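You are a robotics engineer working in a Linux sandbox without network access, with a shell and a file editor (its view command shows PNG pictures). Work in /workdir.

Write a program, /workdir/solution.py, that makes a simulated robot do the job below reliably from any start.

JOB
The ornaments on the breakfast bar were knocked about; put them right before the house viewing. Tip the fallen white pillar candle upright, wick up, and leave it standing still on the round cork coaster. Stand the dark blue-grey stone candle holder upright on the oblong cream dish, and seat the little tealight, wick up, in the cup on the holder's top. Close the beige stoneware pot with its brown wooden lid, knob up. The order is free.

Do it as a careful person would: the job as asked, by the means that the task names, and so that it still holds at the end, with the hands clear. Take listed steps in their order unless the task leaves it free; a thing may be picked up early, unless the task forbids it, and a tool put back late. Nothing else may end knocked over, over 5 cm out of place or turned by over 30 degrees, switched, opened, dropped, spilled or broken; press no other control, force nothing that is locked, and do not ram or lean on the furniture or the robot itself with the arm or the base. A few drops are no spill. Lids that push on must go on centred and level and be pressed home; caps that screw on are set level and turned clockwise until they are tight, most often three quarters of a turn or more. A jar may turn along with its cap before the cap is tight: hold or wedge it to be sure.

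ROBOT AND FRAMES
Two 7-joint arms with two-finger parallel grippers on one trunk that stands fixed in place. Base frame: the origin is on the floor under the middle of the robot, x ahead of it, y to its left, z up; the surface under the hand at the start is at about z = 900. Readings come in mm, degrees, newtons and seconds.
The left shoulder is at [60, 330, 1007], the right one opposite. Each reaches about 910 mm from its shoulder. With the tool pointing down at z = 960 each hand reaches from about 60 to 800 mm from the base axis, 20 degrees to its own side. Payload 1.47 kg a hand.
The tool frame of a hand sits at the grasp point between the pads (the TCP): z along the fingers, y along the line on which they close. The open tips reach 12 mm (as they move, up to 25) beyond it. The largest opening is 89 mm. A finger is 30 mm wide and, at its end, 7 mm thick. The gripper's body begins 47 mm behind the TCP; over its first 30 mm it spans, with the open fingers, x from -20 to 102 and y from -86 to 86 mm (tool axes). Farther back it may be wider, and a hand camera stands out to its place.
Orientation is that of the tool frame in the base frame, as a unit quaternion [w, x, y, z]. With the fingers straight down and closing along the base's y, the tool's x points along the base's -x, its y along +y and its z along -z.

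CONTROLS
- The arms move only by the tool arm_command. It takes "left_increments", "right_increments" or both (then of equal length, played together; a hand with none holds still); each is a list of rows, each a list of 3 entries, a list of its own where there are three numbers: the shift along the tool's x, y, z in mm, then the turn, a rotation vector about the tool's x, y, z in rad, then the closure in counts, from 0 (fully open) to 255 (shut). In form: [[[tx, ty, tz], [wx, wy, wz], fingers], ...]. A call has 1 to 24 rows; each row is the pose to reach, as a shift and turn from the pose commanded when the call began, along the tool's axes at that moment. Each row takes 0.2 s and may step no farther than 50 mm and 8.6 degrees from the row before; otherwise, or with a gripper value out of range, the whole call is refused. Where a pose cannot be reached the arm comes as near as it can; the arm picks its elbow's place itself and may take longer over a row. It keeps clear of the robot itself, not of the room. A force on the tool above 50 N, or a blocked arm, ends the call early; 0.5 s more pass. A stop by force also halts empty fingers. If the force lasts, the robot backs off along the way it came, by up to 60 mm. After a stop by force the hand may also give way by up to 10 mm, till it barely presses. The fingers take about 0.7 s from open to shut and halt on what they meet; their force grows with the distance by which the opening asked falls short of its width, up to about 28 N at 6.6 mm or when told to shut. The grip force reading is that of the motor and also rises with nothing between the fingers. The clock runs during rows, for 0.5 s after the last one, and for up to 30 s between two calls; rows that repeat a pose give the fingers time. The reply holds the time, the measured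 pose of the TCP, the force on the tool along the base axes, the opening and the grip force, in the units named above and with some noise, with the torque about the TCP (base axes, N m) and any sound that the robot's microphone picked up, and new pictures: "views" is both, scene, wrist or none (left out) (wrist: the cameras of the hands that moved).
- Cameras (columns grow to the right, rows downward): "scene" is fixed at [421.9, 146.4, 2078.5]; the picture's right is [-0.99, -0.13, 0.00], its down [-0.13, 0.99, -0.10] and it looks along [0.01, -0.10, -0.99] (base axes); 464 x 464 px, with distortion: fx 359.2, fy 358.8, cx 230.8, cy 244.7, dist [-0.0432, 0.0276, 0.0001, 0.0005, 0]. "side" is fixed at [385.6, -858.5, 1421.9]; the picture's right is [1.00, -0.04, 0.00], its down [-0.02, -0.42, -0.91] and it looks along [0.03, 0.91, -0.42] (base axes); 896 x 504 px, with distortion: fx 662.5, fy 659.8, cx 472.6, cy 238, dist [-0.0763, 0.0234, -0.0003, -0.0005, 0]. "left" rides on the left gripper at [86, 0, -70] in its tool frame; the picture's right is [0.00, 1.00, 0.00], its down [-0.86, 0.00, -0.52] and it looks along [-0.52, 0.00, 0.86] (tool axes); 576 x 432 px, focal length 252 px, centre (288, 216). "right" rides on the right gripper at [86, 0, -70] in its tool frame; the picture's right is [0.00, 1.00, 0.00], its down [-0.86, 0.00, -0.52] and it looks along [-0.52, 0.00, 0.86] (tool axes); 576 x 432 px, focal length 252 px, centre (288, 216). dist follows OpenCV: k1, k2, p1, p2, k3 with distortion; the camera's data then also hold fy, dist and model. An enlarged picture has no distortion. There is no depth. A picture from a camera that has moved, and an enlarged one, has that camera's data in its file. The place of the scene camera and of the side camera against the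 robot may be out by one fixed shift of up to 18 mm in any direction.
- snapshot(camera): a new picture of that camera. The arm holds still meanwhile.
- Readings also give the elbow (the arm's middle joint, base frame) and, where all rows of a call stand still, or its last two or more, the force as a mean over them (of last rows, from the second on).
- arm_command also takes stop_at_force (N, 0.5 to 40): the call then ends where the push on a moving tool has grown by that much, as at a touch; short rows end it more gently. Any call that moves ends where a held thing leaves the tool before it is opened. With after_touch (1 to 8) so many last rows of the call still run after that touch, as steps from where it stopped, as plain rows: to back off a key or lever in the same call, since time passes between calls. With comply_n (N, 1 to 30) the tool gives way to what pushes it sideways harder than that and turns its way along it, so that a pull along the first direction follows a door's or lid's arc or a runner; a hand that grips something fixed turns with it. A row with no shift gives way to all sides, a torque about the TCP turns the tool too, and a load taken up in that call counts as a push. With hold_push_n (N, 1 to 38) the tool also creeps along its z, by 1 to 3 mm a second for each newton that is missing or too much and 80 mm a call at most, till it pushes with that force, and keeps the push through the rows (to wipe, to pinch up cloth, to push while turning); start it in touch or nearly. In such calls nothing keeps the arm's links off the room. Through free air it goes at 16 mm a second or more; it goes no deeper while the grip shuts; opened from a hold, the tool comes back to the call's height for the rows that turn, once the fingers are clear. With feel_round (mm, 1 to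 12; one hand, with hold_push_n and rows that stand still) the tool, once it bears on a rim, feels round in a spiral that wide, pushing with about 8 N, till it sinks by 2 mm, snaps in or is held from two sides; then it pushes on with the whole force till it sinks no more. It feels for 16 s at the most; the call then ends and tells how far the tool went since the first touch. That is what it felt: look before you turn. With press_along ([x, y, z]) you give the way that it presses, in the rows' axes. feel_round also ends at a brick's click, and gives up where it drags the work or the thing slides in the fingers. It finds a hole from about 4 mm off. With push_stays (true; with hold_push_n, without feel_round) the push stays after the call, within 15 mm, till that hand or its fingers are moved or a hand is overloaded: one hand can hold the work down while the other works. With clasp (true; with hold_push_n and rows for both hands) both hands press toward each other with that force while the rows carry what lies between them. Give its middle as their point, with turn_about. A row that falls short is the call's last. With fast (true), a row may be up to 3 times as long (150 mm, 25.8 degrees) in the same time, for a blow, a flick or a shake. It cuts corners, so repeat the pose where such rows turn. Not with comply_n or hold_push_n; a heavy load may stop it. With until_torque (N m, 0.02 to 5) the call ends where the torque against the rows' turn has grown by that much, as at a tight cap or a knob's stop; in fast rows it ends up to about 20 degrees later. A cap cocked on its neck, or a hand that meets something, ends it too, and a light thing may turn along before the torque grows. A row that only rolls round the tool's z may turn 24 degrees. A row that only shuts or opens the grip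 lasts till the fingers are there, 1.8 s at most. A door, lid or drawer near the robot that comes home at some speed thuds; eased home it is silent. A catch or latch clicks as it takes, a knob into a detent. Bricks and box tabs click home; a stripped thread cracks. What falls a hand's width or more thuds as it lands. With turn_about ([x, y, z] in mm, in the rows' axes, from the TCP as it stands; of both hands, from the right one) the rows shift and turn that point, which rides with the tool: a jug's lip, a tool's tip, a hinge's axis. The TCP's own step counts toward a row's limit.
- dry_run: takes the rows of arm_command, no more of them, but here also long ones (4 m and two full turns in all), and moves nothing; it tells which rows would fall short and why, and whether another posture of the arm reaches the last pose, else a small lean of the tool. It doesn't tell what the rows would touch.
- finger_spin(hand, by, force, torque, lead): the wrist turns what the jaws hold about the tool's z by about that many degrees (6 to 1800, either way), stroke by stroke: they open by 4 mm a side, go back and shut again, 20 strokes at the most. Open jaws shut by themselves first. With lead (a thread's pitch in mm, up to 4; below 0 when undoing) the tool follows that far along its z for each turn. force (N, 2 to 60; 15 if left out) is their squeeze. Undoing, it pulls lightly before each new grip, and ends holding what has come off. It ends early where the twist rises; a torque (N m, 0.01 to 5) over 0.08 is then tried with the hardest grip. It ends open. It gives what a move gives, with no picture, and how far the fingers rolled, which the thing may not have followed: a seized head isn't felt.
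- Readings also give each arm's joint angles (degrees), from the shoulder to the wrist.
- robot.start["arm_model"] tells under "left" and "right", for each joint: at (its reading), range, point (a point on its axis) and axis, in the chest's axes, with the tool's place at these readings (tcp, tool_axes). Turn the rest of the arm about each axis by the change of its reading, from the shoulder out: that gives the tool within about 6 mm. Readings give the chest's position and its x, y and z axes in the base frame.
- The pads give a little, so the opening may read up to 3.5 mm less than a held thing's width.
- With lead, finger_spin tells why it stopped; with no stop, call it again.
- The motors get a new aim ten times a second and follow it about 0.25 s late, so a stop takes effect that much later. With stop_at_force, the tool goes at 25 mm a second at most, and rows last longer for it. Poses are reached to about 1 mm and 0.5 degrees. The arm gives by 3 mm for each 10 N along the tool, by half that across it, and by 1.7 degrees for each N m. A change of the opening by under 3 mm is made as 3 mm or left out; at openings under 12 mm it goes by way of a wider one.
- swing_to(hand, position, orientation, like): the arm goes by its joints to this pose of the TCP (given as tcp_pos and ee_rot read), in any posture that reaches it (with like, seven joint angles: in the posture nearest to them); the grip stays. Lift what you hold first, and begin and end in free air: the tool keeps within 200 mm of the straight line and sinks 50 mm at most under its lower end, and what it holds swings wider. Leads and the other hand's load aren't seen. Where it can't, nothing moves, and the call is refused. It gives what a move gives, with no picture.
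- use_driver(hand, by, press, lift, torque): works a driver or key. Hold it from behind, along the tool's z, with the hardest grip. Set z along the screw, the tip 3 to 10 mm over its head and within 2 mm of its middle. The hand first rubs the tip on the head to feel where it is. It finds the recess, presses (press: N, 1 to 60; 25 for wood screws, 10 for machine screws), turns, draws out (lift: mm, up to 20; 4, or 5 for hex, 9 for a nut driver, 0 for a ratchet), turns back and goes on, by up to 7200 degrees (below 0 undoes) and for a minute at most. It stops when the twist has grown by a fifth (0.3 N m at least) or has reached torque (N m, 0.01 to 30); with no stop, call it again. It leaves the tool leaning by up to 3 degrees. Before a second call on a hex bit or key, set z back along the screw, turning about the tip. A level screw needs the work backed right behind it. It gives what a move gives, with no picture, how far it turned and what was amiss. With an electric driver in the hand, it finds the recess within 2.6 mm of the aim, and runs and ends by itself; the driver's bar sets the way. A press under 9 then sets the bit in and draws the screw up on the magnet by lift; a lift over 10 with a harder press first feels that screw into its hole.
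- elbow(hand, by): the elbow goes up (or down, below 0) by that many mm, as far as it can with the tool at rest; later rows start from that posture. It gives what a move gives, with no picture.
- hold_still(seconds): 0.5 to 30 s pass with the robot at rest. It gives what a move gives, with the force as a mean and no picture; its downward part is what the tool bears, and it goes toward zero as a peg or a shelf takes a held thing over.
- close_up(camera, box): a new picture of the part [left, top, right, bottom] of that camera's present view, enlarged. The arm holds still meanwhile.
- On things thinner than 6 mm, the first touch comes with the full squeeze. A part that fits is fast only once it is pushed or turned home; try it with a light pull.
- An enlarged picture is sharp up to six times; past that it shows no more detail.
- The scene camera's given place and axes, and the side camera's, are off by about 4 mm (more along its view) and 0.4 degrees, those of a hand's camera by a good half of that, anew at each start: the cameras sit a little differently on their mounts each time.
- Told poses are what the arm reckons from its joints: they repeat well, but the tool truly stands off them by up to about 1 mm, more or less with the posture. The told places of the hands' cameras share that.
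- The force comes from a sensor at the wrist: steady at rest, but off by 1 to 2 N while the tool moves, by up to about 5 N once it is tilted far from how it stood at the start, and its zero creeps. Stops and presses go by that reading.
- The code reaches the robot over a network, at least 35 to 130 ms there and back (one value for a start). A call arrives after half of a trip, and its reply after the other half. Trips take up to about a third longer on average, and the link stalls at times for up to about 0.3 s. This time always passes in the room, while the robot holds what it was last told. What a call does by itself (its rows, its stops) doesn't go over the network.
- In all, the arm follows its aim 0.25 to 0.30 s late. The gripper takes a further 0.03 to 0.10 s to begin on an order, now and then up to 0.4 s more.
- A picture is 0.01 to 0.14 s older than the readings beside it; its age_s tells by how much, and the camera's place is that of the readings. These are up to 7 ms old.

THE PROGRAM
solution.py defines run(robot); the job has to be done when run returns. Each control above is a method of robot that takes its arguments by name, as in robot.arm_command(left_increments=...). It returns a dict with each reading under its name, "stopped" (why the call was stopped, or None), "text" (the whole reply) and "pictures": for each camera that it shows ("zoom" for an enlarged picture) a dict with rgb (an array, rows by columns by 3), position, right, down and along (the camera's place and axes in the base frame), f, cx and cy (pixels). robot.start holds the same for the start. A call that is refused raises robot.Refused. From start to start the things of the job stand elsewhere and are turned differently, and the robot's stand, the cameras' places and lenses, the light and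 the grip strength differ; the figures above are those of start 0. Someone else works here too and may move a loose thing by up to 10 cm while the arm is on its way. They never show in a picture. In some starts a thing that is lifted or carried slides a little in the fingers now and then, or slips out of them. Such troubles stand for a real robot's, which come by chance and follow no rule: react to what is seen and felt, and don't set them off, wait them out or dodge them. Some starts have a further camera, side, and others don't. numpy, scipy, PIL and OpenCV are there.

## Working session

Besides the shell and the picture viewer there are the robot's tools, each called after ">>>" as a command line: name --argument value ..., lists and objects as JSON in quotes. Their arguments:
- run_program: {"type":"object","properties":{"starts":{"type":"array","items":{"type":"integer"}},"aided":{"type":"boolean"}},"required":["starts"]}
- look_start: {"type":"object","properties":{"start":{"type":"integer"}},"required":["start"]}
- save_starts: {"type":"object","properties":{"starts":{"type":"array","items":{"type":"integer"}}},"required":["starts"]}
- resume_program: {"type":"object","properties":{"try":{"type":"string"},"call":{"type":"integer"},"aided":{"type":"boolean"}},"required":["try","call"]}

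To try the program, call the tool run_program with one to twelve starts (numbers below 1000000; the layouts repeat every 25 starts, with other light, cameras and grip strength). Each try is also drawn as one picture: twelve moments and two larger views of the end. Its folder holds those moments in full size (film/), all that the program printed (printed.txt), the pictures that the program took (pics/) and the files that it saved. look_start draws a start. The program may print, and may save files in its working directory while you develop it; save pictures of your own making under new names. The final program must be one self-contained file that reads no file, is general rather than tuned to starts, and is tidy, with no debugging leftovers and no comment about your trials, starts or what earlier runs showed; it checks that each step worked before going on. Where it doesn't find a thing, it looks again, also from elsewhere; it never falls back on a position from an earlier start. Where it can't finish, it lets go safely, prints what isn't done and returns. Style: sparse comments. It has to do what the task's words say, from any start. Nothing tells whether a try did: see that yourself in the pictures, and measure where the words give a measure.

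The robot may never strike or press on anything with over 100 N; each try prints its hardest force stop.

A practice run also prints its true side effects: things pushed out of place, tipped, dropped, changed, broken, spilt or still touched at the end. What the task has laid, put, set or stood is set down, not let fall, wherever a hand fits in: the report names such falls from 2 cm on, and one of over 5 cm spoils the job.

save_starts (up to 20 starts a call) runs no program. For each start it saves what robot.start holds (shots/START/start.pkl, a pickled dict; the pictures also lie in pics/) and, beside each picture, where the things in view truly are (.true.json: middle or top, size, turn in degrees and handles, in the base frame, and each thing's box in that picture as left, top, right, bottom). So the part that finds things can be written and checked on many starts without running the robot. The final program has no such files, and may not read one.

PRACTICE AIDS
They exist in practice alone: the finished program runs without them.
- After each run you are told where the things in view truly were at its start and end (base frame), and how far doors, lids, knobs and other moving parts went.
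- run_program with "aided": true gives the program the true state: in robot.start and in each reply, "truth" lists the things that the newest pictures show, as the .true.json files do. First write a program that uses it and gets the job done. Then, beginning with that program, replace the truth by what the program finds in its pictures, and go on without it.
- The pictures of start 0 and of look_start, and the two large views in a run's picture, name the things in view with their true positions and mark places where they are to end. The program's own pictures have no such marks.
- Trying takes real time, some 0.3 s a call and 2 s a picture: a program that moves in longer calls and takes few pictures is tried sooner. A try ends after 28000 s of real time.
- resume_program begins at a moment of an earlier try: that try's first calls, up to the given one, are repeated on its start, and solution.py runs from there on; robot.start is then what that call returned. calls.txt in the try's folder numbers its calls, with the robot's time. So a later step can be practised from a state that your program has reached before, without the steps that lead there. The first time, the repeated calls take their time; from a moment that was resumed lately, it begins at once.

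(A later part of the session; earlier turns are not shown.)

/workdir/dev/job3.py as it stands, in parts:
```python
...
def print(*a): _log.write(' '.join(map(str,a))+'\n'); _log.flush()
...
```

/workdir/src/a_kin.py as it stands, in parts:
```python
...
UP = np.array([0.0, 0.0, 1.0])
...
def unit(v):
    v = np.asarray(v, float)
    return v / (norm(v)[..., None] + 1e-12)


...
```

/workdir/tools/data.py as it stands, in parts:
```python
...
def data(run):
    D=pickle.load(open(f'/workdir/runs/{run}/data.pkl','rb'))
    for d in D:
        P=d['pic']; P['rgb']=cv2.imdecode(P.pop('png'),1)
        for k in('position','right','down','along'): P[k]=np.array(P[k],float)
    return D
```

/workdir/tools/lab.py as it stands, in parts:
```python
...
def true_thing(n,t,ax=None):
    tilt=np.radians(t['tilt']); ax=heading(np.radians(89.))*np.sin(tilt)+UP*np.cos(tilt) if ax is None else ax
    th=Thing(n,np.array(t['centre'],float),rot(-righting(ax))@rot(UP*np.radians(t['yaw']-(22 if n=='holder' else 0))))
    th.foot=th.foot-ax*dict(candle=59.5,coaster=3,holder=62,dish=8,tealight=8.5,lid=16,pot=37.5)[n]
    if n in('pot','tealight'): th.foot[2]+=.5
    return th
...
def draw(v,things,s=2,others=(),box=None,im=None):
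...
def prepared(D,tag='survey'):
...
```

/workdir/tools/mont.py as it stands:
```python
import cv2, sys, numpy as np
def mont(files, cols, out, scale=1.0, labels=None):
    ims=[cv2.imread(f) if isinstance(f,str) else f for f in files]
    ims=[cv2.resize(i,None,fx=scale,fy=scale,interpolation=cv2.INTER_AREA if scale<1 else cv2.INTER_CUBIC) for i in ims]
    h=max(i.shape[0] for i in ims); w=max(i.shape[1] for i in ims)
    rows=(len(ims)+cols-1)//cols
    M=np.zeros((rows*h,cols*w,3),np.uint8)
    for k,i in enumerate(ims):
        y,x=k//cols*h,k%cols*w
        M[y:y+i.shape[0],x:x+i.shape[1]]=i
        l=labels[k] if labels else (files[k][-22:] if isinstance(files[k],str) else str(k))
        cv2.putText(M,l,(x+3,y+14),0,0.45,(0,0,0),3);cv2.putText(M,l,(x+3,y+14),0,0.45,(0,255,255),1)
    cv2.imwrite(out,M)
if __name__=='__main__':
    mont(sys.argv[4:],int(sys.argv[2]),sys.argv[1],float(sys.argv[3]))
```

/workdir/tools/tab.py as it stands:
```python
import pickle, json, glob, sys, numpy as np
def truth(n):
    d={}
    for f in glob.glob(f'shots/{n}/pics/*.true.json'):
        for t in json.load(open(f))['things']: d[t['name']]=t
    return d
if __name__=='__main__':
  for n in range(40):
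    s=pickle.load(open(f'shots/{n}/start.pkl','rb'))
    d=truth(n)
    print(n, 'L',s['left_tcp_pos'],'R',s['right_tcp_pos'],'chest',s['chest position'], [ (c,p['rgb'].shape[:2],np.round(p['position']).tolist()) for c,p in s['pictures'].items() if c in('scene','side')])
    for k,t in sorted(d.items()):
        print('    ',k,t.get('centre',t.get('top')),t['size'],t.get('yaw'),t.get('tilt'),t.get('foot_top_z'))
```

```bash
cd /workdir && cat dev/aided.py dev/job3.py tools/lab.py tools/data.py
```

```text
NAMES={'pillar candle':'candle','coaster':'coaster','stone candle holder':'holder','butter dish':'dish','tealight':'tealight','wooden lid':'lid','stoneware pot':'pot'}
def from_truth(t):
    n=NAMES[t['name']]; tilt=np.radians(t['tilt'])
    ax=heading(np.radians(89.))*np.sin(tilt)+UP*np.cos(tilt)
    th=Thing(n,np.array(t['centre']),ax,np.radians(t['yaw']-(22 if n=='holder' else 0)))
    th.foot=th.foot-ax*th.height/2
    if n=='pot': th.foot[2]+=.5
    if n=='tealight': th.foot[2]+=.5
    return th
def fake_clutter(h):
    L=[((84,82),72,0,176),((74,-59),52,0,226),((66,-48),85,226,378),((36,652),45,0,95),((46,792),45,0,95)]
    h=h.copy()
    def f(P):
        g=[]
        for o,r,a,b in L:
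            out=norm(P[...,:2]-h[:2]-o)-r; over=np.maximum(900+a-P[...,2],P[...,2]-900-b)
            g.append(np.hypot(np.maximum(out,0),np.maximum(over,0))+np.minimum(np.maximum(out,over),0))
        return np.min(g,0)
    return f

np.set_printoptions(precision=1,suppress=True,linewidth=200)
_log=open('log.txt','w')
def print(*a): _log.write(' '.join(map(str,a))+'\n'); _log.flush()
import pickle
DATA=[]
class Job:
    def __init__(s,robot):
        s.link=Link(robot); s.world=World()
        s.hands=[Hand(s.link,side,s.world) for side in('left','right')]
        s.held=None; s.raw={}
        s.sense(); s.world.clutter=fake_clutter(s.world.things['holder'].foot)
    def sense(s,h=None,tag=''):
        r=s.link.call('dry_run',left_increments=[[[0,0,0],[0,0,0],0]])
        for t in r['truth']:
            if t['name'] in NAMES:
                th=from_truth(t); old=s.world.things.get(th.name)
                s.raw[th.name]=t
                if th.name==s.held:
                    rel=(np.array(t['centre'])-h.p)@h.R
                    print('     held',th.name,'rel',rel,'tilt',t['tilt'],'z',t['centre'][2])
                    continue
                if old is not None and norm(old.middle-th.middle)>3: print('  !!',tag,th.name,'moved',old.middle,'->',th.middle,'tilt',t['tilt'])
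                s.world.things[th.name]=th
        if h: print('  ',tag,'t',s.link.readings['t'],h.p,'w',h.width,h.reading('grasp_force'),'F',h.reading('force'))
    def pic(s,h,tag,zoom=None):
        r=s.link.call('snapshot',camera=h.side) if zoom is None else s.link.call('close_up',camera=h.side,box=zoom)
        P=dict(r['pictures'][h.side if zoom is None else 'zoom']); P['png']=cv2.imencode('.png',P.pop('rgb'))[1]
        for t in r.get('truth',[]):
            if t['name'] in NAMES: s.raw[NAMES[t['name']]]=t
        DATA.append(dict(tag=tag,side=h.side,p=h.p,R=h.R,q=h.q,width=h.width,held=s.held,pic=P,truth=dict(s.raw),other=[o.q for o in s.hands if o is not h][0]))
        pickle.dump(DATA,open('data.pkl','wb'))
    def post(s,h,y):
        p=np.array([[410.,y,1280]]); q,miss=h.arm.postures(p,aim(np.array([np.pi]),np.array([0.])),np.zeros(1))
        q=q[0]
        if q[6]>0: q[6]-=2*np.pi
        h.swing(q)
    def survey(s,tag):
        L,R=s.hands
        L_,R_=(120,-400),(450,-110)
        s.post(R,-400); s.post(L,130); s.sense(); s.pic(L,tag); s.pic(R,tag)
        s.post(L,430); s.post(R,-130); s.sense(); s.pic(L,tag); s.pic(R,tag); s.post(R,-400)
    def transfer(s,name):
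        W=s.world; onto,hh=GOALS[name]
        thing=W.things[name]; spot=W.things[onto].at(hh); style=style_of(thing)
        plans=[(h.planner.pick(thing,spot,onto),h) for h in s.hands]
        (c,p,R,q),h=min(plans,key=lambda a:a[0][0])
        if p is None: print('NOPLAN',name); return
        print(name,h.side,'cost %.2f'%c,'yaw %.0f tilt %.0f'%(np.degrees(bearing(R[:,0])),np.degrees(np.arcsin(R[2,0]))))
        for o in s.hands:
            if o is not h and o.p[2]<1270: s.post(o,430 if o.side=='left' else -400)
        h.fingers(style.opening)
        pre=p-STAND_OFF*R[:,2]
        qh=h.arm.follow(q[None],pre+UP*70-40*unit((pre-h.arm.shoulder)*FLAT),R,6)[0][0]
        qq=h.arm.follow(qh[None],(pre*FLAT+UP*1230-90*unit((pre-h.arm.shoulder)*FLAT)),R,8)[0][0]; h.swing(qq); h.go([(pre+UP*70-40*unit((pre-h.arm.shoulder)*FLAT),R)]); s.sense(h,'hover'); s.pic(h,name+' hover')
        h.go([(pre,R)],stop_at_force=4); s.sense(h,'pre'); s.pic(h,name+' pre')
        if norm(W.things[name].middle-thing.middle)>8: raise Setback('moved')
        h.go([(p,R)],pace=15,stop_at_force=4); s.sense(h,'at'); s.pic(h,name+' at')
        if norm(W.things[name].middle-thing.middle)>8: 
            h.go([(pre,R)]); raise Setback('moved')
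        h.fingers(style.width-12); s.held=name; s.sense(h,'shut')
        try:
            spot=W.things[onto].at(hh)
            cc,turn,m=h.planner.carry(thing,spot,onto,h.q[None],h.p[None],h.R[None],style.width,style.withdraw)
            route=Route(W,thing,spot,h.p,h.R,turn[0],m[0],style.withdraw)
            h.go(route.lift(),pace=20); s.sense(h,'lifted'); s.pic(h,name+' lifted')
            tr=route.travel(); k=len(tr)//3
            for part in (tr[:-3],tr[-3:]):
                h.go(part,pace=30); s.sense(h,'travel'); s.pic(h,name+' travel')
            pass
            pl,Rl=route.landing()[:2]
            spot=W.things[onto].at(hh)
            pl=pl+(spot-np.array(s.raw[name]['centre']))*FLAT
            h.go([(pl*FLAT+UP*h.p[2],Rl)]); s.sense(h,'over')
            h.go([(pl+UP*(22 if name=='tealight' else 10),Rl)])
            st=h.move([(pl-UP*8,Rl)],pace=4,stop_at_force=4); print('   down',st,'rest',h.p-pl); s.sense(h,'down'); s.pic(h,name+' down')
        except Setback as e:
            print('  SETBACK',e); s.held=None; s.link.call('hold_still',seconds=2); s.sense(h,'after'); print(s.raw[name]); s.link.call('snapshot',camera='scene')
            h.fingers(style.opening); h.go([(h.p+UP*80,h.R)]); raise
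        s.held=None; W.things[name]=Thing(name,spot)
        h.fingers(style.width+14); h.go([(h.p-STAND_OFF*h.R[:,2],h.R)],pace=20); s.sense(h,'released'); s.pic(h,name+' released'); h.go([(h.p*FLAT+UP*1200,h.R)]); s.sense(h,'left')
        print('  result',s.raw[name]['centre'],s.raw[name]['tilt'],'spot',spot)
        pass

def look(j,h,target,az,tilt,dist,tag,half=70):
    R=aim(np.radians(az),np.radians(tilt)); along=R@np.array([-.517,0,.856])
    cam=np.array(target)-dist*along; p=cam-R@np.array([86,0,-70.7])
    which,q,c=h.planner.reach(p[None],R[None],88)
    k=c.argmin()
    if c[k]>4: print('skip',tag,az,tilt,c); return
    up=h.arm.follow(q[k][None],p*FLAT+UP*max(p[2],1230),R,8)[0][0]
    if h.p[2]<1220: h.go([(h.p*FLAT+UP*1230,h.R)])
    h.swing(up); h.go([(p,R)]); j.sense()
    j.pic(h,tag); j.pic(h,tag+' zoom',[288-half,216-half,288+half,216+half])
def run(robot):
    j=Job(robot); L,R=j.hands; j.world.clutter=lambda P: np.full(P.shape[:-1],500.)
    L.closure=R.closure=0; R.fingers(89); L.fingers(89)
    t=j.world.things; H=t['holder']
    j.post(L,430)
    for az,tilt in((180,-45),(-135,-45),(-90,-45),(-157.5,-45),(-112.5,-30),(0,31),(45,60)):
        look(j,R,H.at(62),az,tilt,270,'holder',75)
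    j.post(R,-400)
    for n,d,half in(('candle',260,75),('tealight',200,35),('lid',250,60)):
        for az,tilt in((180,-30),(-90,-35),(0,31),(90,10)):
            look(j,L,t[n].at(10 if n=='lid' else t[n].height/2),az,tilt,d,n,half)
import sys,glob,pickle,time,json
sys.path.insert(0,'/workdir/tools')
from data import data
from mont import mont
exec(''.join(open(f).read() for f in sorted(glob.glob('/workdir/src/[abc]_*.py')) if 'plan' not in f))
np.set_printoptions(precision=2,suppress=True,linewidth=200)
def true_thing(n,t,ax=None):
    tilt=np.radians(t['tilt']); ax=heading(np.radians(89.))*np.sin(tilt)+UP*np.cos(tilt) if ax is None else ax
    th=Thing(n,np.array(t['centre'],float),rot(-righting(ax))@rot(UP*np.radians(t['yaw']-(22 if n=='holder' else 0))))
    th.foot=th.foot-ax*dict(candle=59.5,coaster=3,holder=62,dish=8,tealight=8.5,lid=16,pot=37.5)[n]
    if n in('pot','tealight'): th.foot[2]+=.5
    return th
def view_of(d,mount=None):
    v=View(d['pic'],d['p'],d['R'],CAMERA_PLACE if mount is None else mount,d['width']); v.rgb=d['pic']['rgb']; v.d=d; return v
def draw(v,things,s=2,others=(),box=None,im=None):
    im=cv2.resize((255*(v.rgb[:,:,::-1]/255.)**.75).astype('uint8') if im is None else im,None,fx=s,fy=s,interpolation=cv2.INTER_CUBIC)
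    for th in things:
        P,n,l,seen=v.outline(th,[o for o in others if o.name!=th.name]); px=v.project(P)
        for z,k in zip(px,seen):
            if abs(z)<3000: cv2.circle(im,(int((z.real+.5)*s),int((z.imag+.5)*s)),1,(0,255,0) if k else (0,0,255),-1)
    if box is not None: im=im[box[1]*s:box[3]*s,box[0]*s:box[2]*s]
    return im

from tab import truth
NAMES={'pillar candle':'candle','coaster':'coaster','stone candle holder':'holder','butter dish':'dish','tealight':'tealight','wooden lid':'lid','stoneware pot':'pot'}
def start_views(n):
    s=pickle.load(open(f'/workdir/shots/{n}/start.pkl','rb')); T={NAMES[k]:t for k,t in truth(n).items() if k in NAMES}
    return [dict(tag='start',side=side,p=np.array(s[side+'_tcp_pos']),R=Rotation.from_quat(np.roll(s[side+'_ee_rot'],-1)).as_matrix(),width=88.8,held=None,pic=s['pictures'][side],truth=T) for side in('left','right')]
def tabletone(v):
    px=v.project(grid(*WORK_AREA,8).reshape(-1,3)+UP*TABLE); ok=sample(v.free,px)>.99
    return np.median(sample(v.tone,px[ok]),0)
def prepared(D,tag='survey'):
    out={}
    for side in('left','right'):
        S=[d for d in D if d['tag']==tag and d['side']==side]; m=camera_mount([d['pic'] for d in S])[0]
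        out[side]=(m,np.mean([tabletone(view_of(d,m)) for d in S],0))
    V=[]
    for d in D:
        v=view_of(d,out[d['side']][0]); v.bar_tone=out[d['side']][1]; V.append(v)
    return V
import pickle,cv2,numpy as np
def data(run):
    D=pickle.load(open(f'/workdir/runs/{run}/data.pkl','rb'))
    for d in D:
        P=d['pic']; P['rgb']=cv2.imdecode(P.pop('png'),1)
        for k in('position','right','down','along'): P[k]=np.array(P[k],float)
    return D
```

```bash
cd /workdir && cat dev/t11.py dev/t10.py dev/t8.py tools/mont.py tools/tab.py tools/trouble.py; cat dev/job2.py
```

```text
exec(open('/workdir/tools/lab.py').read())
ims=[];lab=[]
for a in sys.argv[1:]:
    V=prepared(data(a)); print(a); rel=None; line=''
    for v in V:
        d=v.d; w=d['tag'].split()
        if len(w)<2: continue
        n,stage=w; T={k:true_thing(k,t) for k,t in d['truth'].items()}; t=T[n]; others=[o for k,o in T.items() if k!=n]
        cen=lambda th: th.at(dict(candle=59.5,coaster=3,holder=62,dish=8,tealight=8,lid=16,pot=37)[th.name])
        tilt=lambda th: np.degrees(np.arccos(th.axis[2]))
        if stage=='hover': print(line); line=f'  {n[:4]} '
        if stage in('hover','pre','at','released'):
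            if n=='candle' and d['truth'][n]['tilt'] not in(0,90):
                th=search(n,[v],others,t.middle[:2]+[(-30,-30),(30,30)])[0][1]; th=th if th.axis[1]>0 else th.moved(0,rot(th.R[:,1]*np.pi))
            else: th=settle(t.moved(np.array([3,-3,0])),[v],others if stage!='released' else [])
            if stage=='released': th=fit(th,[v],[3,3,3,.06,.06,.05],3,[])
            line+=f"{stage[:3]} {rating(th,[v],others if stage!='released' else []):.2f} {(cen(th)-d['truth'][n]['centre']).round(1)}".replace('  ',' ')+(f" t{tilt(th):.0f}/{d['truth'][n]['tilt']}" if n=='candle' or stage=='released' else '')+' | '
            if stage=='at':
                th=th.moved(-((th.at(th.height*.7)-d['p'])@d['R'][:,1])*d['R'][:,1]); rel=((th.foot-d['p'])@d['R'],d['R'].T@th.R)
        else:
            th=Thing(n,d['p']+d['R']@rel[0],d['R']@rel[1]); r,th=in_grip(th,v,d['p'],d['R'])
            line+=f"{stage[:3]} {r:.2f} {(cen(th)-d['truth'][n]['centre']).round(1)} t{tilt(th):.0f}/{d['truth'][n]['tilt']} | ".replace('  ',' ')
            if stage=='travel' and n in('lid','tealight'):
                g=GOALS[n][0]; o=settle(T[g].moved(np.array([2,-2,0])),[v],[th],5); line+=f"[{g[:3]} {rating(o,[v],[th]):.2f} {(cen(o)-d['truth'][g]['centre'])[:2].round(1)}] "
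            if stage=='lifted': ims.append(draw(v,[th],s=1)); lab.append(a[4:])
    print(line)
mont(ims,4,'dev/m1.png',.8,lab)
exec(open('/workdir/tools/lab.py').read())
ims=[]
for a in sys.argv[1:]:
    V=prepared([d for d in data(a) if d['tag']=='survey']); T={n:true_thing(n,t) for n,t in V[0].d['truth'].items()}
    t=time.time(); cells,solid=clutter(V,list(T.values())); print(time.time()-t)
    H=(solid*(cells[...,2]-TABLE)).max(2)
    im=cv2.applyColorMap((H/400*255).astype('uint8'),cv2.COLORMAP_TURBO); im[H==0]=0; im=cv2.resize(im,None,fx=6,fy=6,interpolation=0)
    px=lambda P:(int((P[1]-cells[0,0,0,1]+5)*.6),int((P[0]-cells[0,0,0,0]+5)*.6))
    for th in T.values(): cv2.circle(im,px(th.middle),int(DISCS[th.name][0][0]*.6),(0,255,0),1)
    for o,r in(((84,82),72),((74,-59),52),((66,-48),85),((36,652),45),((46,792),45)): cv2.circle(im,px(T['holder'].foot[:2]+o),int(r*.6),(255,255,255),1)
    ims.append(im)
for v in V[1:3]:
    tone=blur(v.tone,1.5)-v.bar_tone; plain=(tone[...,2]>-.11)&(tone[...,0]>-.75); plain=cv2.morphologyEx(plain.astype(np.uint8),cv2.MORPH_OPEN,np.ones((9,9)))
    im=v.rgb[:,:,::-1].copy(); im[plain==0,2]=255; ims.append(im)
mont(ims,2,'dev/m1.png',1)
exec(open('/workdir/tools/lab.py').read())
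for a in sys.argv[1:]:
    V=prepared(start_views(int(a)),'start') if a.isdigit() else prepared([d for d in data(a) if d['tag']=='survey'])
    out=[]; t0=time.time(); found=[]
    for n in 'candle dish holder pot coaster lid tealight'.split():
        res=search(n,V,found); t=V[0].d['truth'].get(n)
        if not res or t is None: out.append(f'{n[:3]} NONE' if t else f'{n[:3]} ?'); continue
        m,th=res[0]; e=th.middle-true_thing(n,t).middle
        if m>.35: found.append(th)
        sec=[r for r,o in res if norm(o.middle-th.middle)>15]
        out.append(f"{n[:3]} {m:.2f}/{sec[0] if sec else 0:.2f} {norm(e*FLAT):.0f}{'!!' if norm(e)>8 else ''}")
    print(a,' | '.join(out),f'{time.time()-t0:.0f}s',flush=True)
import cv2, sys, numpy as np
def mont(files, cols, out, scale=1.0, labels=None):
    ims=[cv2.imread(f) if isinstance(f,str) else f for f in files]
    ims=[cv2.resize(i,None,fx=scale,fy=scale,interpolation=cv2.INTER_AREA if scale<1 else cv2.INTER_CUBIC) for i in ims]
    h=max(i.shape[0] for i in ims); w=max(i.shape[1] for i in ims)
    rows=(len(ims)+cols-1)//cols
    M=np.zeros((rows*h,cols*w,3),np.uint8)
    for k,i in enumerate(ims):
        y,x=k//cols*h,k%cols*w
        M[y:y+i.shape[0],x:x+i.shape[1]]=i
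        l=labels[k] if labels else (files[k][-22:] if isinstance(files[k],str) else str(k))
        cv2.putText(M,l,(x+3,y+14),0,0.45,(0,0,0),3);cv2.putText(M,l,(x+3,y+14),0,0.45,(0,255,255),1)
    cv2.imwrite(out,M)
if __name__=='__main__':
    mont(sys.argv[4:],int(sys.argv[2]),sys.argv[1],float(sys.argv[3]))
import pickle, json, glob, sys, numpy as np
def truth(n):
    d={}
    for f in glob.glob(f'shots/{n}/pics/*.true.json'):
        for t in json.load(open(f))['things']: d[t['name']]=t
    return d
if __name__=='__main__':
  for n in range(40):
    s=pickle.load(open(f'shots/{n}/start.pkl','rb'))
    d=truth(n)
    print(n, 'L',s['left_tcp_pos'],'R',s['right_tcp_pos'],'chest',s['chest position'], [ (c,p['rgb'].shape[:2],np.round(p['position']).tolist()) for c,p in s['pictures'].items() if c in('scene','side')])
    for k,t in sorted(d.items()):
        print('    ',k,t.get('centre',t.get('top')),t['size'],t.get('yaw'),t.get('tilt'),t.get('foot_top_z'))
import sys,re,glob,numpy as np
for d in sys.argv[1:]:
    L=open(d+'/log.txt').read().split('\n'); out=[]; prev=None
    for l in L:
        m=re.search(r'held (\w+) rel \[(.*?)\] tilt (\d+)',l)
        if m:
            v=np.array(m[2].split(),float)
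            if prev and prev[0]==m[1] and np.abs(v-prev[1]).max()>2.5: out.append(f'slide {m[1]} {np.round(v-prev[1],1)} tilt {m[3]}')
            prev=(m[1],v)
        elif '!!' in l or 'SETB' in l or 'NOPLAN' in l or ('retry' in l and 'moved' not in l): out.append(re.sub(r'\s+',' ',l)[:130])
        elif 'cost' in l: prev=None; out.append('|'+' '.join(l.split()[:2])+' '+' '.join(l.split()[3::2]))
    print(d[-7:],'; '.join(out))

np.set_printoptions(precision=1,suppress=True,linewidth=200)
_log=open('log.txt','w')
def print(*a): _log.write(' '.join(map(str,a))+'\n'); _log.flush()
import pickle
DATA=[]
class Job:
    def __init__(s,robot):
        s.link=Link(robot); s.world=World()
        s.hands=[Hand(s.link,side,s.world) for side in('left','right')]
        s.held=None; s.raw={}
        s.sense(); s.world.clutter=fake_clutter(s.world.things['holder'].foot)
    def sense(s,h=None,tag=''):
        r=s.link.call('dry_run',left_increments=[[[0,0,0],[0,0,0],0]])
        for t in r['truth']:
            if t['name'] in NAMES:
                th=from_truth(t); old=s.world.things.get(th.name)
                s.raw[th.name]=t
                if th.name==s.held:
                    rel=(np.array(t['centre'])-h.p)@h.R
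                    print('     held',th.name,'rel',rel,'tilt',t['tilt'],'z',t['centre'][2])
                    continue
                if old is not None and norm(old.middle-th.middle)>3: print('  !!',tag,th.name,'moved',old.middle,'->',th.middle,'tilt',t['tilt'])
                s.world.things[th.name]=th
        if h: print('  ',tag,'t',s.link.readings['t'],h.p,'w',h.width,h.reading('grasp_force'),'F',h.reading('force'))
    def pic(s,h,tag,zoom=None):
        r=s.link.call('snapshot',camera=h.side) if zoom is None else s.link.call('close_up',camera=h.side,box=zoom)
        P=dict(r['pictures'][h.side if zoom is None else 'zoom']); P['png']=cv2.imencode('.png',P.pop('rgb'))[1]
        for t in r.get('truth',[]):
            if t['name'] in NAMES: s.raw[NAMES[t['name']]]=t
        DATA.append(dict(tag=tag,side=h.side,p=h.p,R=h.R,q=h.q,width=h.width,held=s.held,pic=P,truth=dict(s.raw),other=[o.q for o in s.hands if o is not h][0]))
        pickle.dump(DATA,open('data.pkl','wb'))
    def post(s,h,y):
        p=np.array([[410.,y,1280]]); q,miss=h.arm.postures(p,aim(np.array([np.pi]),np.array([0.])),np.zeros(1))
        q=q[0]
        if q[6]>0: q[6]-=2*np.pi
        h.swing(q)
    def survey(s,tag):
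        L,R=s.hands
        L_,R_=(120,-400),(450,-110)
        s.post(R,-400); s.post(L,130); s.sense(); s.pic(L,tag); s.pic(R,tag)
        s.post(L,430); s.post(R,-130); s.sense(); s.pic(L,tag); s.pic(R,tag); s.post(R,-400)
    def transfer(s,name):
        W=s.world; onto,hh=GOALS[name]
        thing=W.things[name]; spot=W.things[onto].at(hh); style=style_of(thing)
        plans=[(h.planner.pick(thing,spot,onto),h) for h in s.hands]
        (c,p,R,q),h=min(plans,key=lambda a:a[0][0])
        if p is None: print('NOPLAN',name); return
        print(name,h.side,'cost %.2f'%c,'yaw %.0f tilt %.0f'%(np.degrees(bearing(R[:,0])),np.degrees(np.arcsin(R[2,0]))))
        for o in s.hands:
            if o is not h and o.p[2]<1270: s.post(o,430 if o.side=='left' else -400)
        h.fingers(style.opening)
        pre=p-STAND_OFF*R[:,2]
        qh=h.arm.follow(q[None],pre+UP*70-40*unit((pre-h.arm.shoulder)*FLAT),R,6)[0][0]
        qq=h.arm.follow(qh[None],(pre*FLAT+UP*1230-90*unit((pre-h.arm.shoulder)*FLAT)),R,8)[0][0]; h.swing(qq); h.go([(pre+UP*70-40*unit((pre-h.arm.shoulder)*FLAT),R)]); s.sense(h,'hover'); s.pic(h,name+' hover')
        h.go([(pre,R)],stop_at_force=4); s.sense(h,'pre'); s.pic(h,name+' pre')
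        if norm(W.things[name].middle-thing.middle)>8: raise Setback('moved')
        h.go([(p,R)],pace=15,stop_at_force=4); s.sense(h,'at'); s.pic(h,name+' at')
        if norm(W.things[name].middle-thing.middle)>8: 
            h.go([(pre,R)]); raise Setback('moved')
        h.fingers(style.width-12); s.held=name; s.sense(h,'shut')
        try:
            spot=W.things[onto].at(hh)
            cc,turn,m=h.planner.carry(thing,spot,onto,h.q[None],h.p[None],h.R[None],style.width,style.withdraw)
            route=Route(W,thing,spot,h.p,h.R,turn[0],m[0],style.withdraw)
            h.go(route.lift(),pace=20); s.sense(h,'lifted'); s.pic(h,name+' lifted')
            tr=route.travel(); k=len(tr)//3
            for part in (tr[:-3],tr[-3:]):
                h.go(part,pace=30); s.sense(h,'travel'); s.pic(h,name+' travel')
            pass
            pl,Rl=route.landing()[:2]
            spot=W.things[onto].at(hh)
            pl=pl+(spot-np.array(s.raw[name]['centre']))*FLAT
            h.go([(pl*FLAT+UP*h.p[2],Rl)]); s.sense(h,'over')
            h.go([(pl+UP*(22 if name=='tealight' else 10),Rl)])
            st=h.move([(pl-UP*8,Rl)],pace=4,stop_at_force=4); print('   down',st,'rest',h.p-pl); s.sense(h,'down'); s.pic(h,name+' down')
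        except Setback as e:
            print('  SETBACK',e); s.held=None; s.link.call('hold_still',seconds=2); s.sense(h,'after'); print(s.raw[name]); s.link.call('snapshot',camera='scene')
            h.fingers(style.opening); h.go([(h.p+UP*80,h.R)]); raise
        s.held=None; W.things[name]=Thing(name,spot)
        h.fingers(style.width+14); h.go([(h.p-STAND_OFF*h.R[:,2],h.R)],pace=20); s.sense(h,'released'); s.pic(h,name+' released'); h.go([(h.p*FLAT+UP*1200,h.R)]); s.sense(h,'left')
        print('  result',s.raw[name]['centre'],s.raw[name]['tilt'],'spot',spot)
        pass
def run(robot):
    j=Job(robot); j.survey('survey')
    for name in('candle','lid','holder','tealight'):
        for k in range(3):
            try: j.transfer(name); break
            except Setback as e:
                print('retry',e); j.sense(); [h.move([(h.p*FLAT+UP*1200,h.R)]) for h in j.hands if h.p[2]<1190]
                if name!='candle' and not j.world.things[name].upright: break
    j.survey('final')
```

View /workdir/start0/pics/000_side.png

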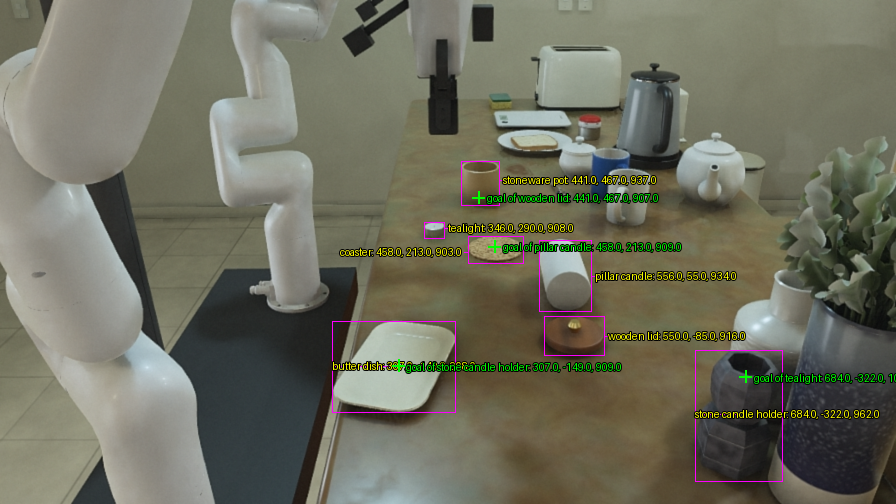

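```bash
cd /workdir && export OMP_NUM_THREADS=1 && python dev/t11.py 010_start0 010_start3 010_start10 010_start11
```

```text
010_start0

  cand hov 0.75 [0.4 2.3 1.2] t90/90 | pre 0.73 [ 0.6 1.3 -0.2] t90/90 | at 0.59 [ 0.7 0.5 -1.1] t90/90 | lif 0.54 [ 0.5 1.9 -0.3] t58/58 | tra 0.48 [0.5 1.1 0.9] t3/3 | tra 0.28 [ 0.8 -2.3 -2.2] t40/32 | dow 0.16 [ 1.4 -6.1 -1.4] t40/32 | rel 0.61 [0.4 3.3 0.9] t86/94 | 
  lid hov 0.55 [-0.3 0.4 0.1] | pre 0.55 [0.3 0.6 0.1] | at 0.43 [ 0.6 -0.3 0.3] | lif 0.51 [ 0.4 -0.4 0.9] t1/0 | tra 0.48 [0.8 0.2 0.4] t1/0 | [pot 0.54 [0.3 3.4]] tra 0.49 [0.5 0.4 0.2] t1/0 | [pot 0.42 [0.6 0.5]] dow 0.55 [ 0.6 -0.1 0.1] t0/0 | rel 0.60 [0.5 0. 0.7] t1/0 | 
  hold hov 0.58 [ 0.7 0.7 -0. ] | pre 0.61 [0.8 1. 0. ] | at 0.57 [ 1.2 0.7 -0.2] | lif 0.59 [ 0.7 0.2 -0.3] t0/0 | tra 0.49 [ 0.2 0.3 -0.4] t3/4 | tra 0.45 [0.5 1.2 0.1] t3/4 | dow 0.46 [ 1.2 0.9 -0.4] t3/3 | rel 0.60 [ 1.3 -0.4 -0.3] t0/0 | 
  teal hov 0.52 [ 0.7 -0.1 -0. ] | pre 0.52 [ 0.9 0.4 -0. ] | at 0.24 [0.7 0.5 0.1] | lif 0.23 [ 0.6 -0.7 1.1] t1/0 | tra 0.38 [-0.4 -1.7 3.1] t1/0 | [hol 0.43 [ 0.2 -0.6]] tra 0.24 [ 0. -2.  3.7] t1/0 | [hol 0.45 [ 0.6 -0.4]] dow 0.17 [ 0.8 -0.1 0.8] t2/0 | rel 0.52 [ 0.8 0.7 -1.6] t1/0 | 
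010_start3

  cand hov 0.67 [-1.1 1.4 -0.9] t75/75 | pre 0.69 [-0.7 1.3 -1.4] t75/75 | at 0.55 [-5.2 0.8 2.3] t81/75 | lif 0.61 [ 0.5 0.5 -6.6] t65/72 | tra 0.58 [ 0.6 3.8 -4.4] t20/25 | tra 0.61 [ 0.7 4.6 -1.7] t7/3 | dow 0.68 [ 0.7 7.1 -1.7] t9/3 | rel 0.67 [-0.1 1.4 0.3] t0/0 | 
  lid hov 0.62 [ 0.9 0.9 -0. ] | pre 0.60 [ 0.9 0.4 -0.1] | at 0.47 [ 0.6 0.1 -0.1] | lif 0.56 [ 0.8 0.2 -1.1] t0/0 | tra 0.53 [ 0.2 0.3 -0.9] t1/0 | [pot 0.00 [ 2. -2.]] tra 0.55 [-0.3 -0.6 -1.3] t1/0 | [pot 0.44 [-0.1 -0.3]] dow 0.50 [-0.3 0.1 -1.9] t2/4 | rel 0.59 [-0.4 -0.8 -0.7] t5/4 | 
  hold hov 0.56 [1.6 0.6 0. ] | pre 0.59 [1.5 0.4 0. ] | at 0.57 [1.6 0.2 0.2] | lif 0.60 [ 0.5 -0.3 0.1] t1/0 | tra 0.59 [ 1.4 0.1 -0.6] t0/0 | tra 0.57 [ 0.6 0. -0.3] t1/0 | dow 0.56 [ 0.8 -0.1 0. ] t0/0 | rel 0.59 [ 1.6 0.1 -0.2] t0/0 | 
  teal hov 0.66 [-0.7 0.3 -0. ] | pre 0.57 [ 0.1 0.6 -0. ] | at 0.59 [0. 0.2 0.1] | lif 0.55 [-0.1 0.6 0.5] t1/1 | tra 0.56 [1.6 1.2 0.9] t0/1 | [hol 0.61 [-0.4  1.2]] tra 0.59 [2. 1.7 1.6] t0/1 | [hol 0.60 [0.4 0.8]] dow 0.48 [2.8 1.3 2.3] t1/1 | rel 0.53 [ 0.5 0.7 -1.6] t1/0 | 
010_start10

  cand hov 0.79 [-0.9 1.3 -0. ] t90/90 | pre 0.78 [ 0.  1.5 -0.7] t90/90 | at 0.68 [ 0.3 0.9 -1.4] t90/90 | lif 0.64 [-0.3 -1.1 -3.2] t87/90 | tra 0.56 [-0.2 3.7 -5. ] t30/30 | tra 0.48 [ 0.6 2.1 -0.7] t7/4 | dow 0.46 [0.5 1.5 0. ] t7/3 | rel 0.54 [-0.3 0.9 0.8] t1/0 | 
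  lid hov 0.59 [-0.2 -0.1 0. ] | pre 0.58 [-0.2 -0.1 -0. ] | at 0.36 [0.7 0. 0.1] | lif 0.51 [ 0.8 -0.7 0.4] t0/0 | tra 0.48 [-0.2 -0.7 -0.4] t1/0 | [pot 0.42 [-0.2 -0.3]] tra 0.52 [ 0.8 -0.1 -0. ] t0/0 | [pot 0.44 [-0.  -0.7]] dow 0.54 [ 0.3 0.2 -0.4] t0/0 | rel 0.58 [ 0. -0.4 1.1] t1/0 | 
  hold hov 0.58 [2.7 0.4 0.1] | 
  hold hov 0.58 [ 1. -0.1 0.1] | pre 0.59 [ 0.9 -0.1 0.1] | at 0.58 [ 0.8 -0.2 0.5] | lif 0.60 [ 2.2 -0.4 0.3] t1/0 | tra 0.58 [ 1.3 -0.2 0.1] t1/0 | tra 0.58 [ 1.3 -0.3 -0.4] t1/0 | dow 0.56 [-0.6 2.1 -0.8] t3/0 | rel 0.60 [ 0.7 0.5 -0.3] t0/0 | 
  teal hov 0.71 [-0. -0.7 -0. ] | pre 0.66 [-0.2 -0.4 -0.1] | at 0.60 [-0.  0.  0.1] | lif 0.51 [1.1 0.3 1.4] t0/0 | 
  teal hov 0.63 [ 0.2 0.4 -0. ] | pre 0.57 [0. 0.6 0.1] | at 0.47 [-0.1 0.4 0.2] | lif 0.31 [-0.2 2.  2. ] t0/0 | tra 0.53 [-0.4 1.8 1.5] t0/0 | [hol 0.61 [0.3 0.7]] tra 0.47 [-0.9 2.4 2.2] t0/0 | [hol 0.56 [0.2 0.7]] dow 0.37 [-0.6 2.  1.5] t0/0 | rel 0.53 [-0.3 -0.3 -1.1] t1/0 | 
010_start11

  cand hov 0.77 [-1.6 0.2 -0.4] t90/90 | pre 0.76 [-1.2 0.3 -0.9] t90/90 | at 0.70 [-1.  0.2 -1.3] t90/90 | lif 0.63 [-1.3 -2.9 -5.5] t79/80 | tra 0.59 [-0.3 3.4 -4.6] t13/14 | tra 0.50 [-0.7 1.5 -1.3] t14/10 | dow 0.48 [-1.1 1.6 -0.6] t14/10 | rel 0.61 [-0.4 0.8 0.7] t1/0 | 
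  lid hov 0.63 [-1.1 -0.8 0. ] | pre 0.61 [-0.5 -0.8 0. ] | at 0.47 [-0.2 -0.8 0. ] | lif 0.58 [-0.1 -1.8 0. ] t0/0 | tra 0.49 [ 0.6 -0.5 -0.7] t1/0 | [pot 0.27 [ 0.1 -0.7]] tra 0.51 [ 0.9 -0.3 -0.5] t0/0 | [pot 0.45 [ 0.2 -1. ]] dow 0.55 [ 0.1 -1.1 -0.3] t1/2 | rel 0.61 [ 0.1 -0.7 0.7] t5/6 | 
  hold hov 0.56 [ 1. -0.3 -0. ] | pre 0.58 [ 0.7 -0.4 -0.1] | at 0.60 [ 1.1 -0. -0.2] | lif 0.57 [ 0.4 0.5 -0.8] t1/1 | tra 0.40 [ 0.4 0.8 -0.1] t3/3 | tra 0.34 [-0.1 0.3 -0.6] t3/4 | dow 0.35 [0.4 0.4 0.2] t3/3 | rel 0.60 [ 0.5 -0.4 0.3] t0/0 | 
  teal hov 0.68 [ 0. -1.1 -0. ] | pre 0.63 [ 0.2 -0.9 -0. ] | at 0.00 [-0.7 -0.9 0. ] | 
  teal hov 0.69 [-1.4 -1.4 -0. ] | pre 0.57 [-0.6 -1.4 -0. ] | at 0.60 [-1. -0.9 0.2] | lif 0.56 [ 0.7 -1.2 0.4] t0/0 | tra 0.53 [ 0.6 -1.1 1.1] t0/0 | [hol 0.57 [-1.1 -0.7]] tra 0.56 [ 1. -1.3 0.9] t0/0 | [hol 0.57 [-0.7 -0.8]] dow 0.45 [-1.7 0. -1.7] t2/0 | rel 0.52 [-0.8 -0.5 -1.7] t0/0 | 
```

View /workdir/dev/m1.png

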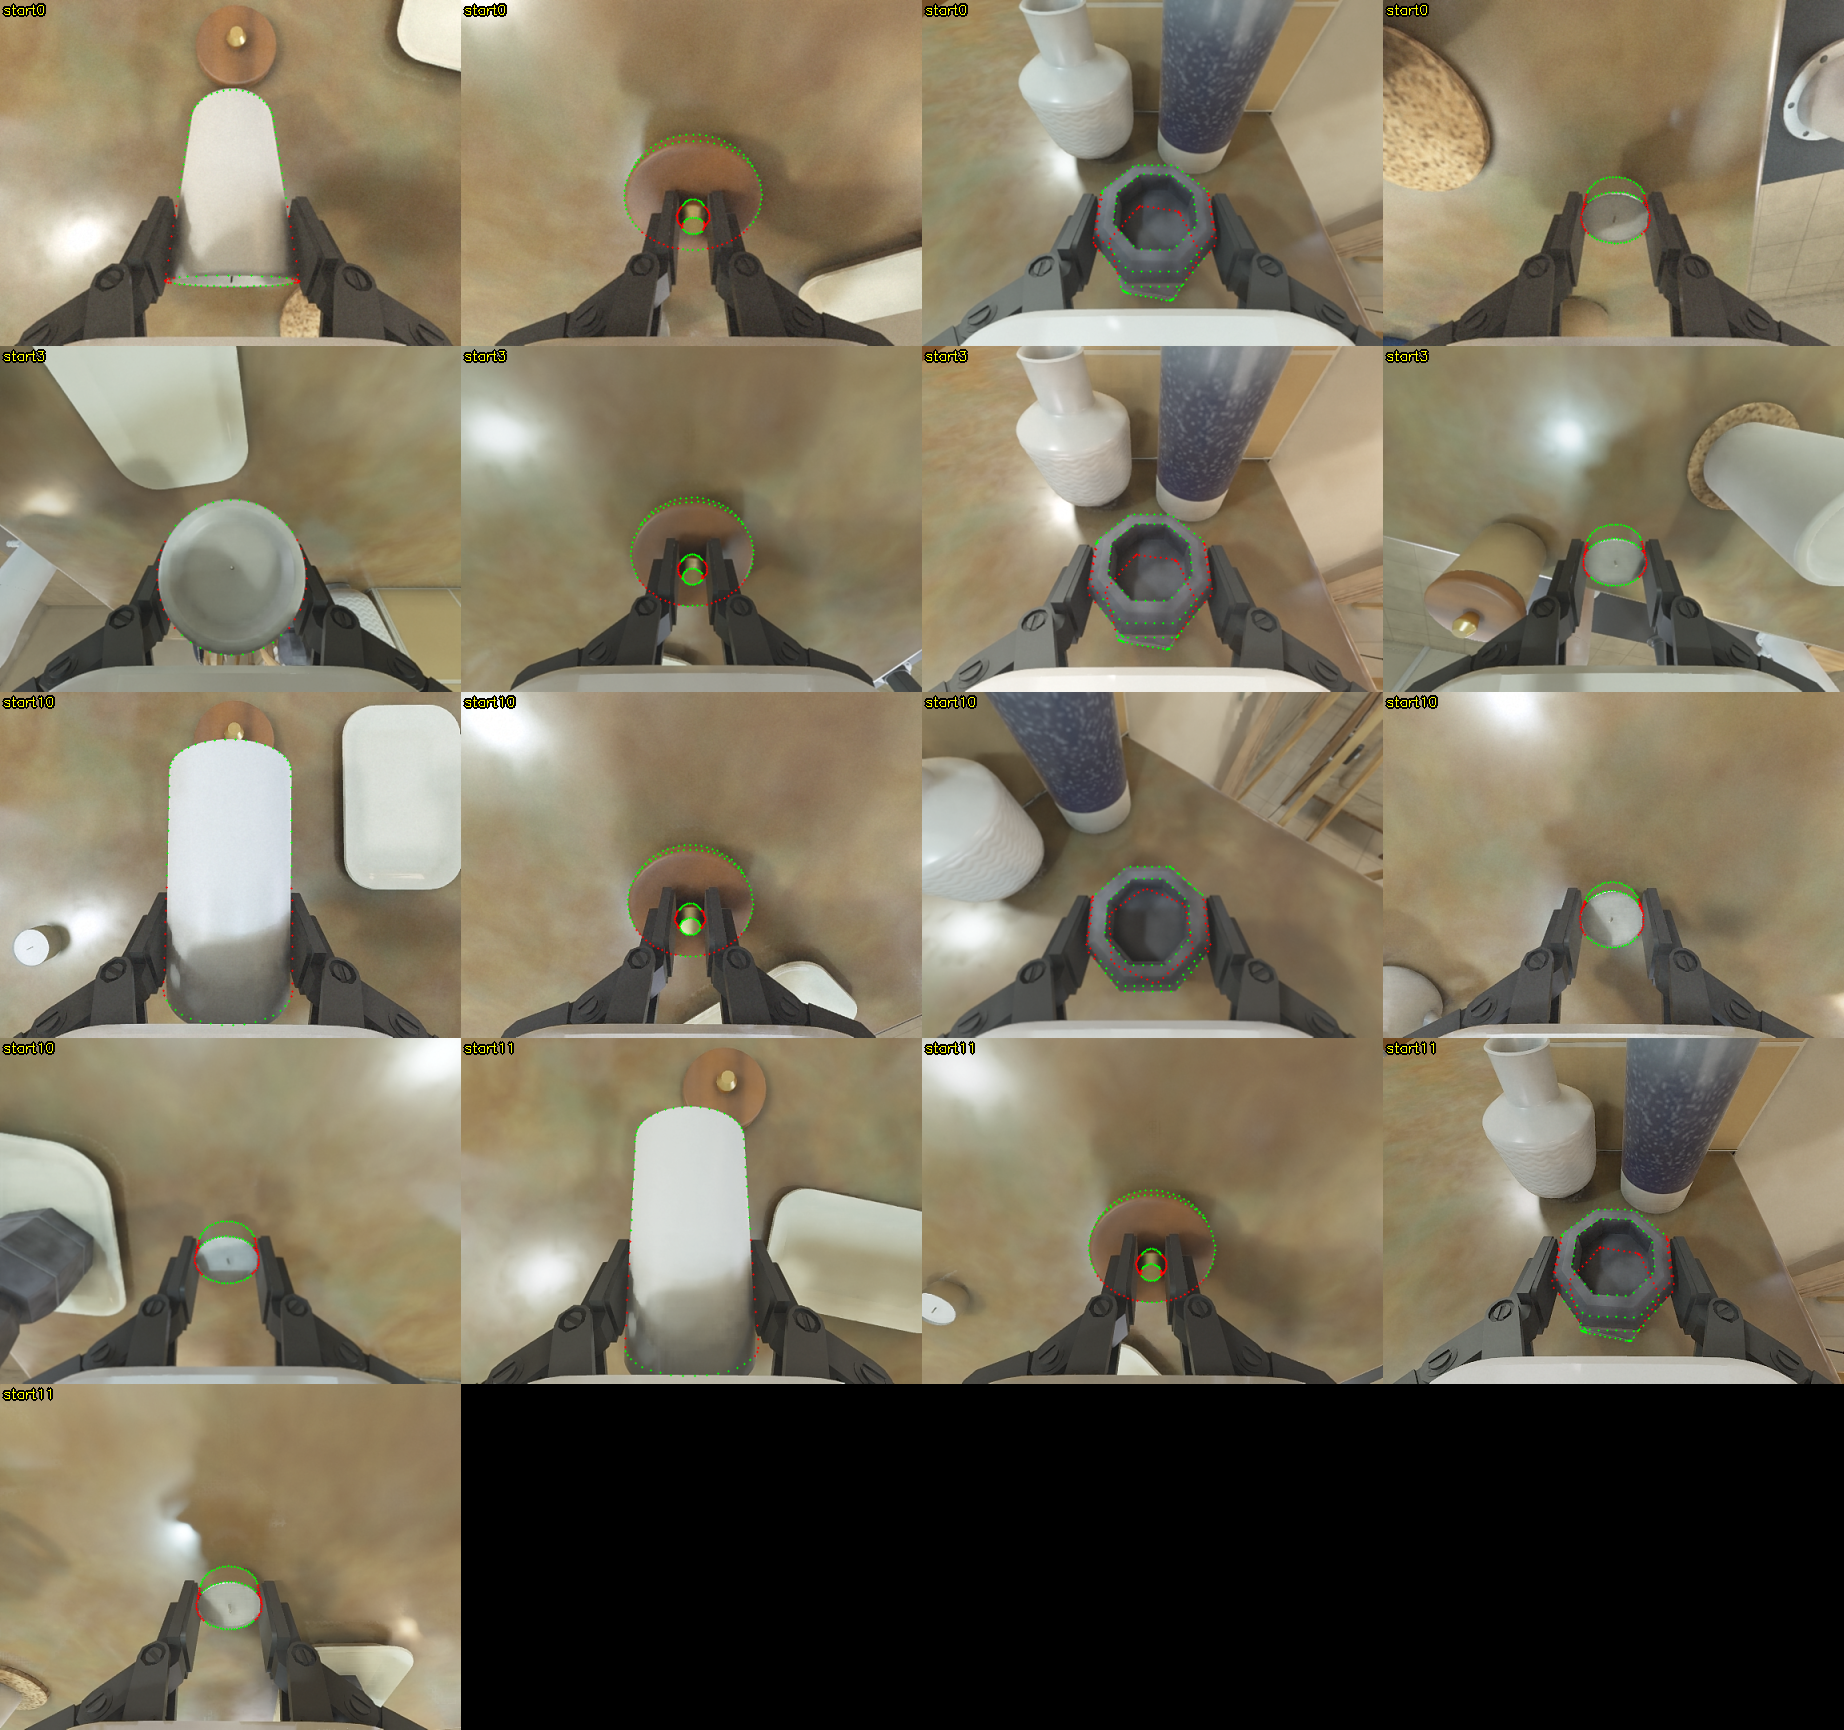

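```bash
cd /workdir && export OMP_NUM_THREADS=1 && cat > dev/t12.py <<'EOF'
exec(open('/workdir/tools/lab.py').read())
ims=[]
for a in ('010_start10','010_start11','010_start3'):
    V=prepared(data(a))
    for v in V:
        d=v.d
        if d['tag'] in('candle at','candle lifted'):
            t=d['truth']['candle']; print(a,d['tag'],t,d['width'],(np.array(t['centre'])-d['p'])@d['R'])
            y=d['R'][:,1]; h=unit(np.cross(y,UP)); h*=np.sign(h[1]); tl=np.radians(t['tilt'])
            th=true_thing('candle',t,h*np.sin(tl)+UP*np.cos(tl))
            ims.append(draw(v,[th],s=2,box=(150,40,430,432)))
mont(ims,3,'dev/m1.png',1)
EOF
python dev/t12.py
```

```text
010_start10 candle at {'name': 'pillar candle', 'centre': [556.0, 5.0, 934.0], 'size': [68.0, 68.0, 119.0], 'yaw': -2.0, 'tilt': 90, 'foot_top_z': [894.0, 974.0]} 88.7 [20.94 -0.01 19.7 ]
010_start10 candle lifted {'name': 'pillar candle', 'centre': [556.0, 5.0, 1010.0], 'size': [68.0, 68.0, 119.0], 'yaw': -3.0, 'tilt': 90, 'foot_top_z': [970.0, 1050.0]} 64.9 [20.64 -0.12 21.  ]
010_start11 candle at {'name': 'pillar candle', 'centre': [635.0, 55.0, 934.0], 'size': [68.0, 68.0, 119.0], 'yaw': 3.0, 'tilt': 90, 'foot_top_z': [890.0, 979.0]} 88.7 [14.27  0.28 16.28]
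010_start11 candle lifted {'name': 'pillar candle', 'centre': [636.0, 54.0, 1000.0], 'size': [68.0, 68.0, 119.0], 'yaw': -7.0, 'tilt': 80, 'foot_top_z': [944.0, 1057.0]} 64.8 [12.64 -0.87 20.41]
010_start3 candle at {'name': 'pillar candle', 'centre': [556.0, -10.0, 948.0], 'size': [68.0, 68.0, 119.0], 'yaw': -49.0, 'tilt': 75, 'foot_top_z': [895.0, 1001.0]} 89.0 [-21.49   0.03  20.24]
010_start3 candle lifted {'name': 'pillar candle', 'centre': [556.0, -13.0, 1010.0], 'size': [68.0, 68.0, 119.0], 'yaw': -64.0, 'tilt': 72, 'foot_top_z': [955.0, 1066.0]} 64.3 [-23.48   0.39  25.54]
```

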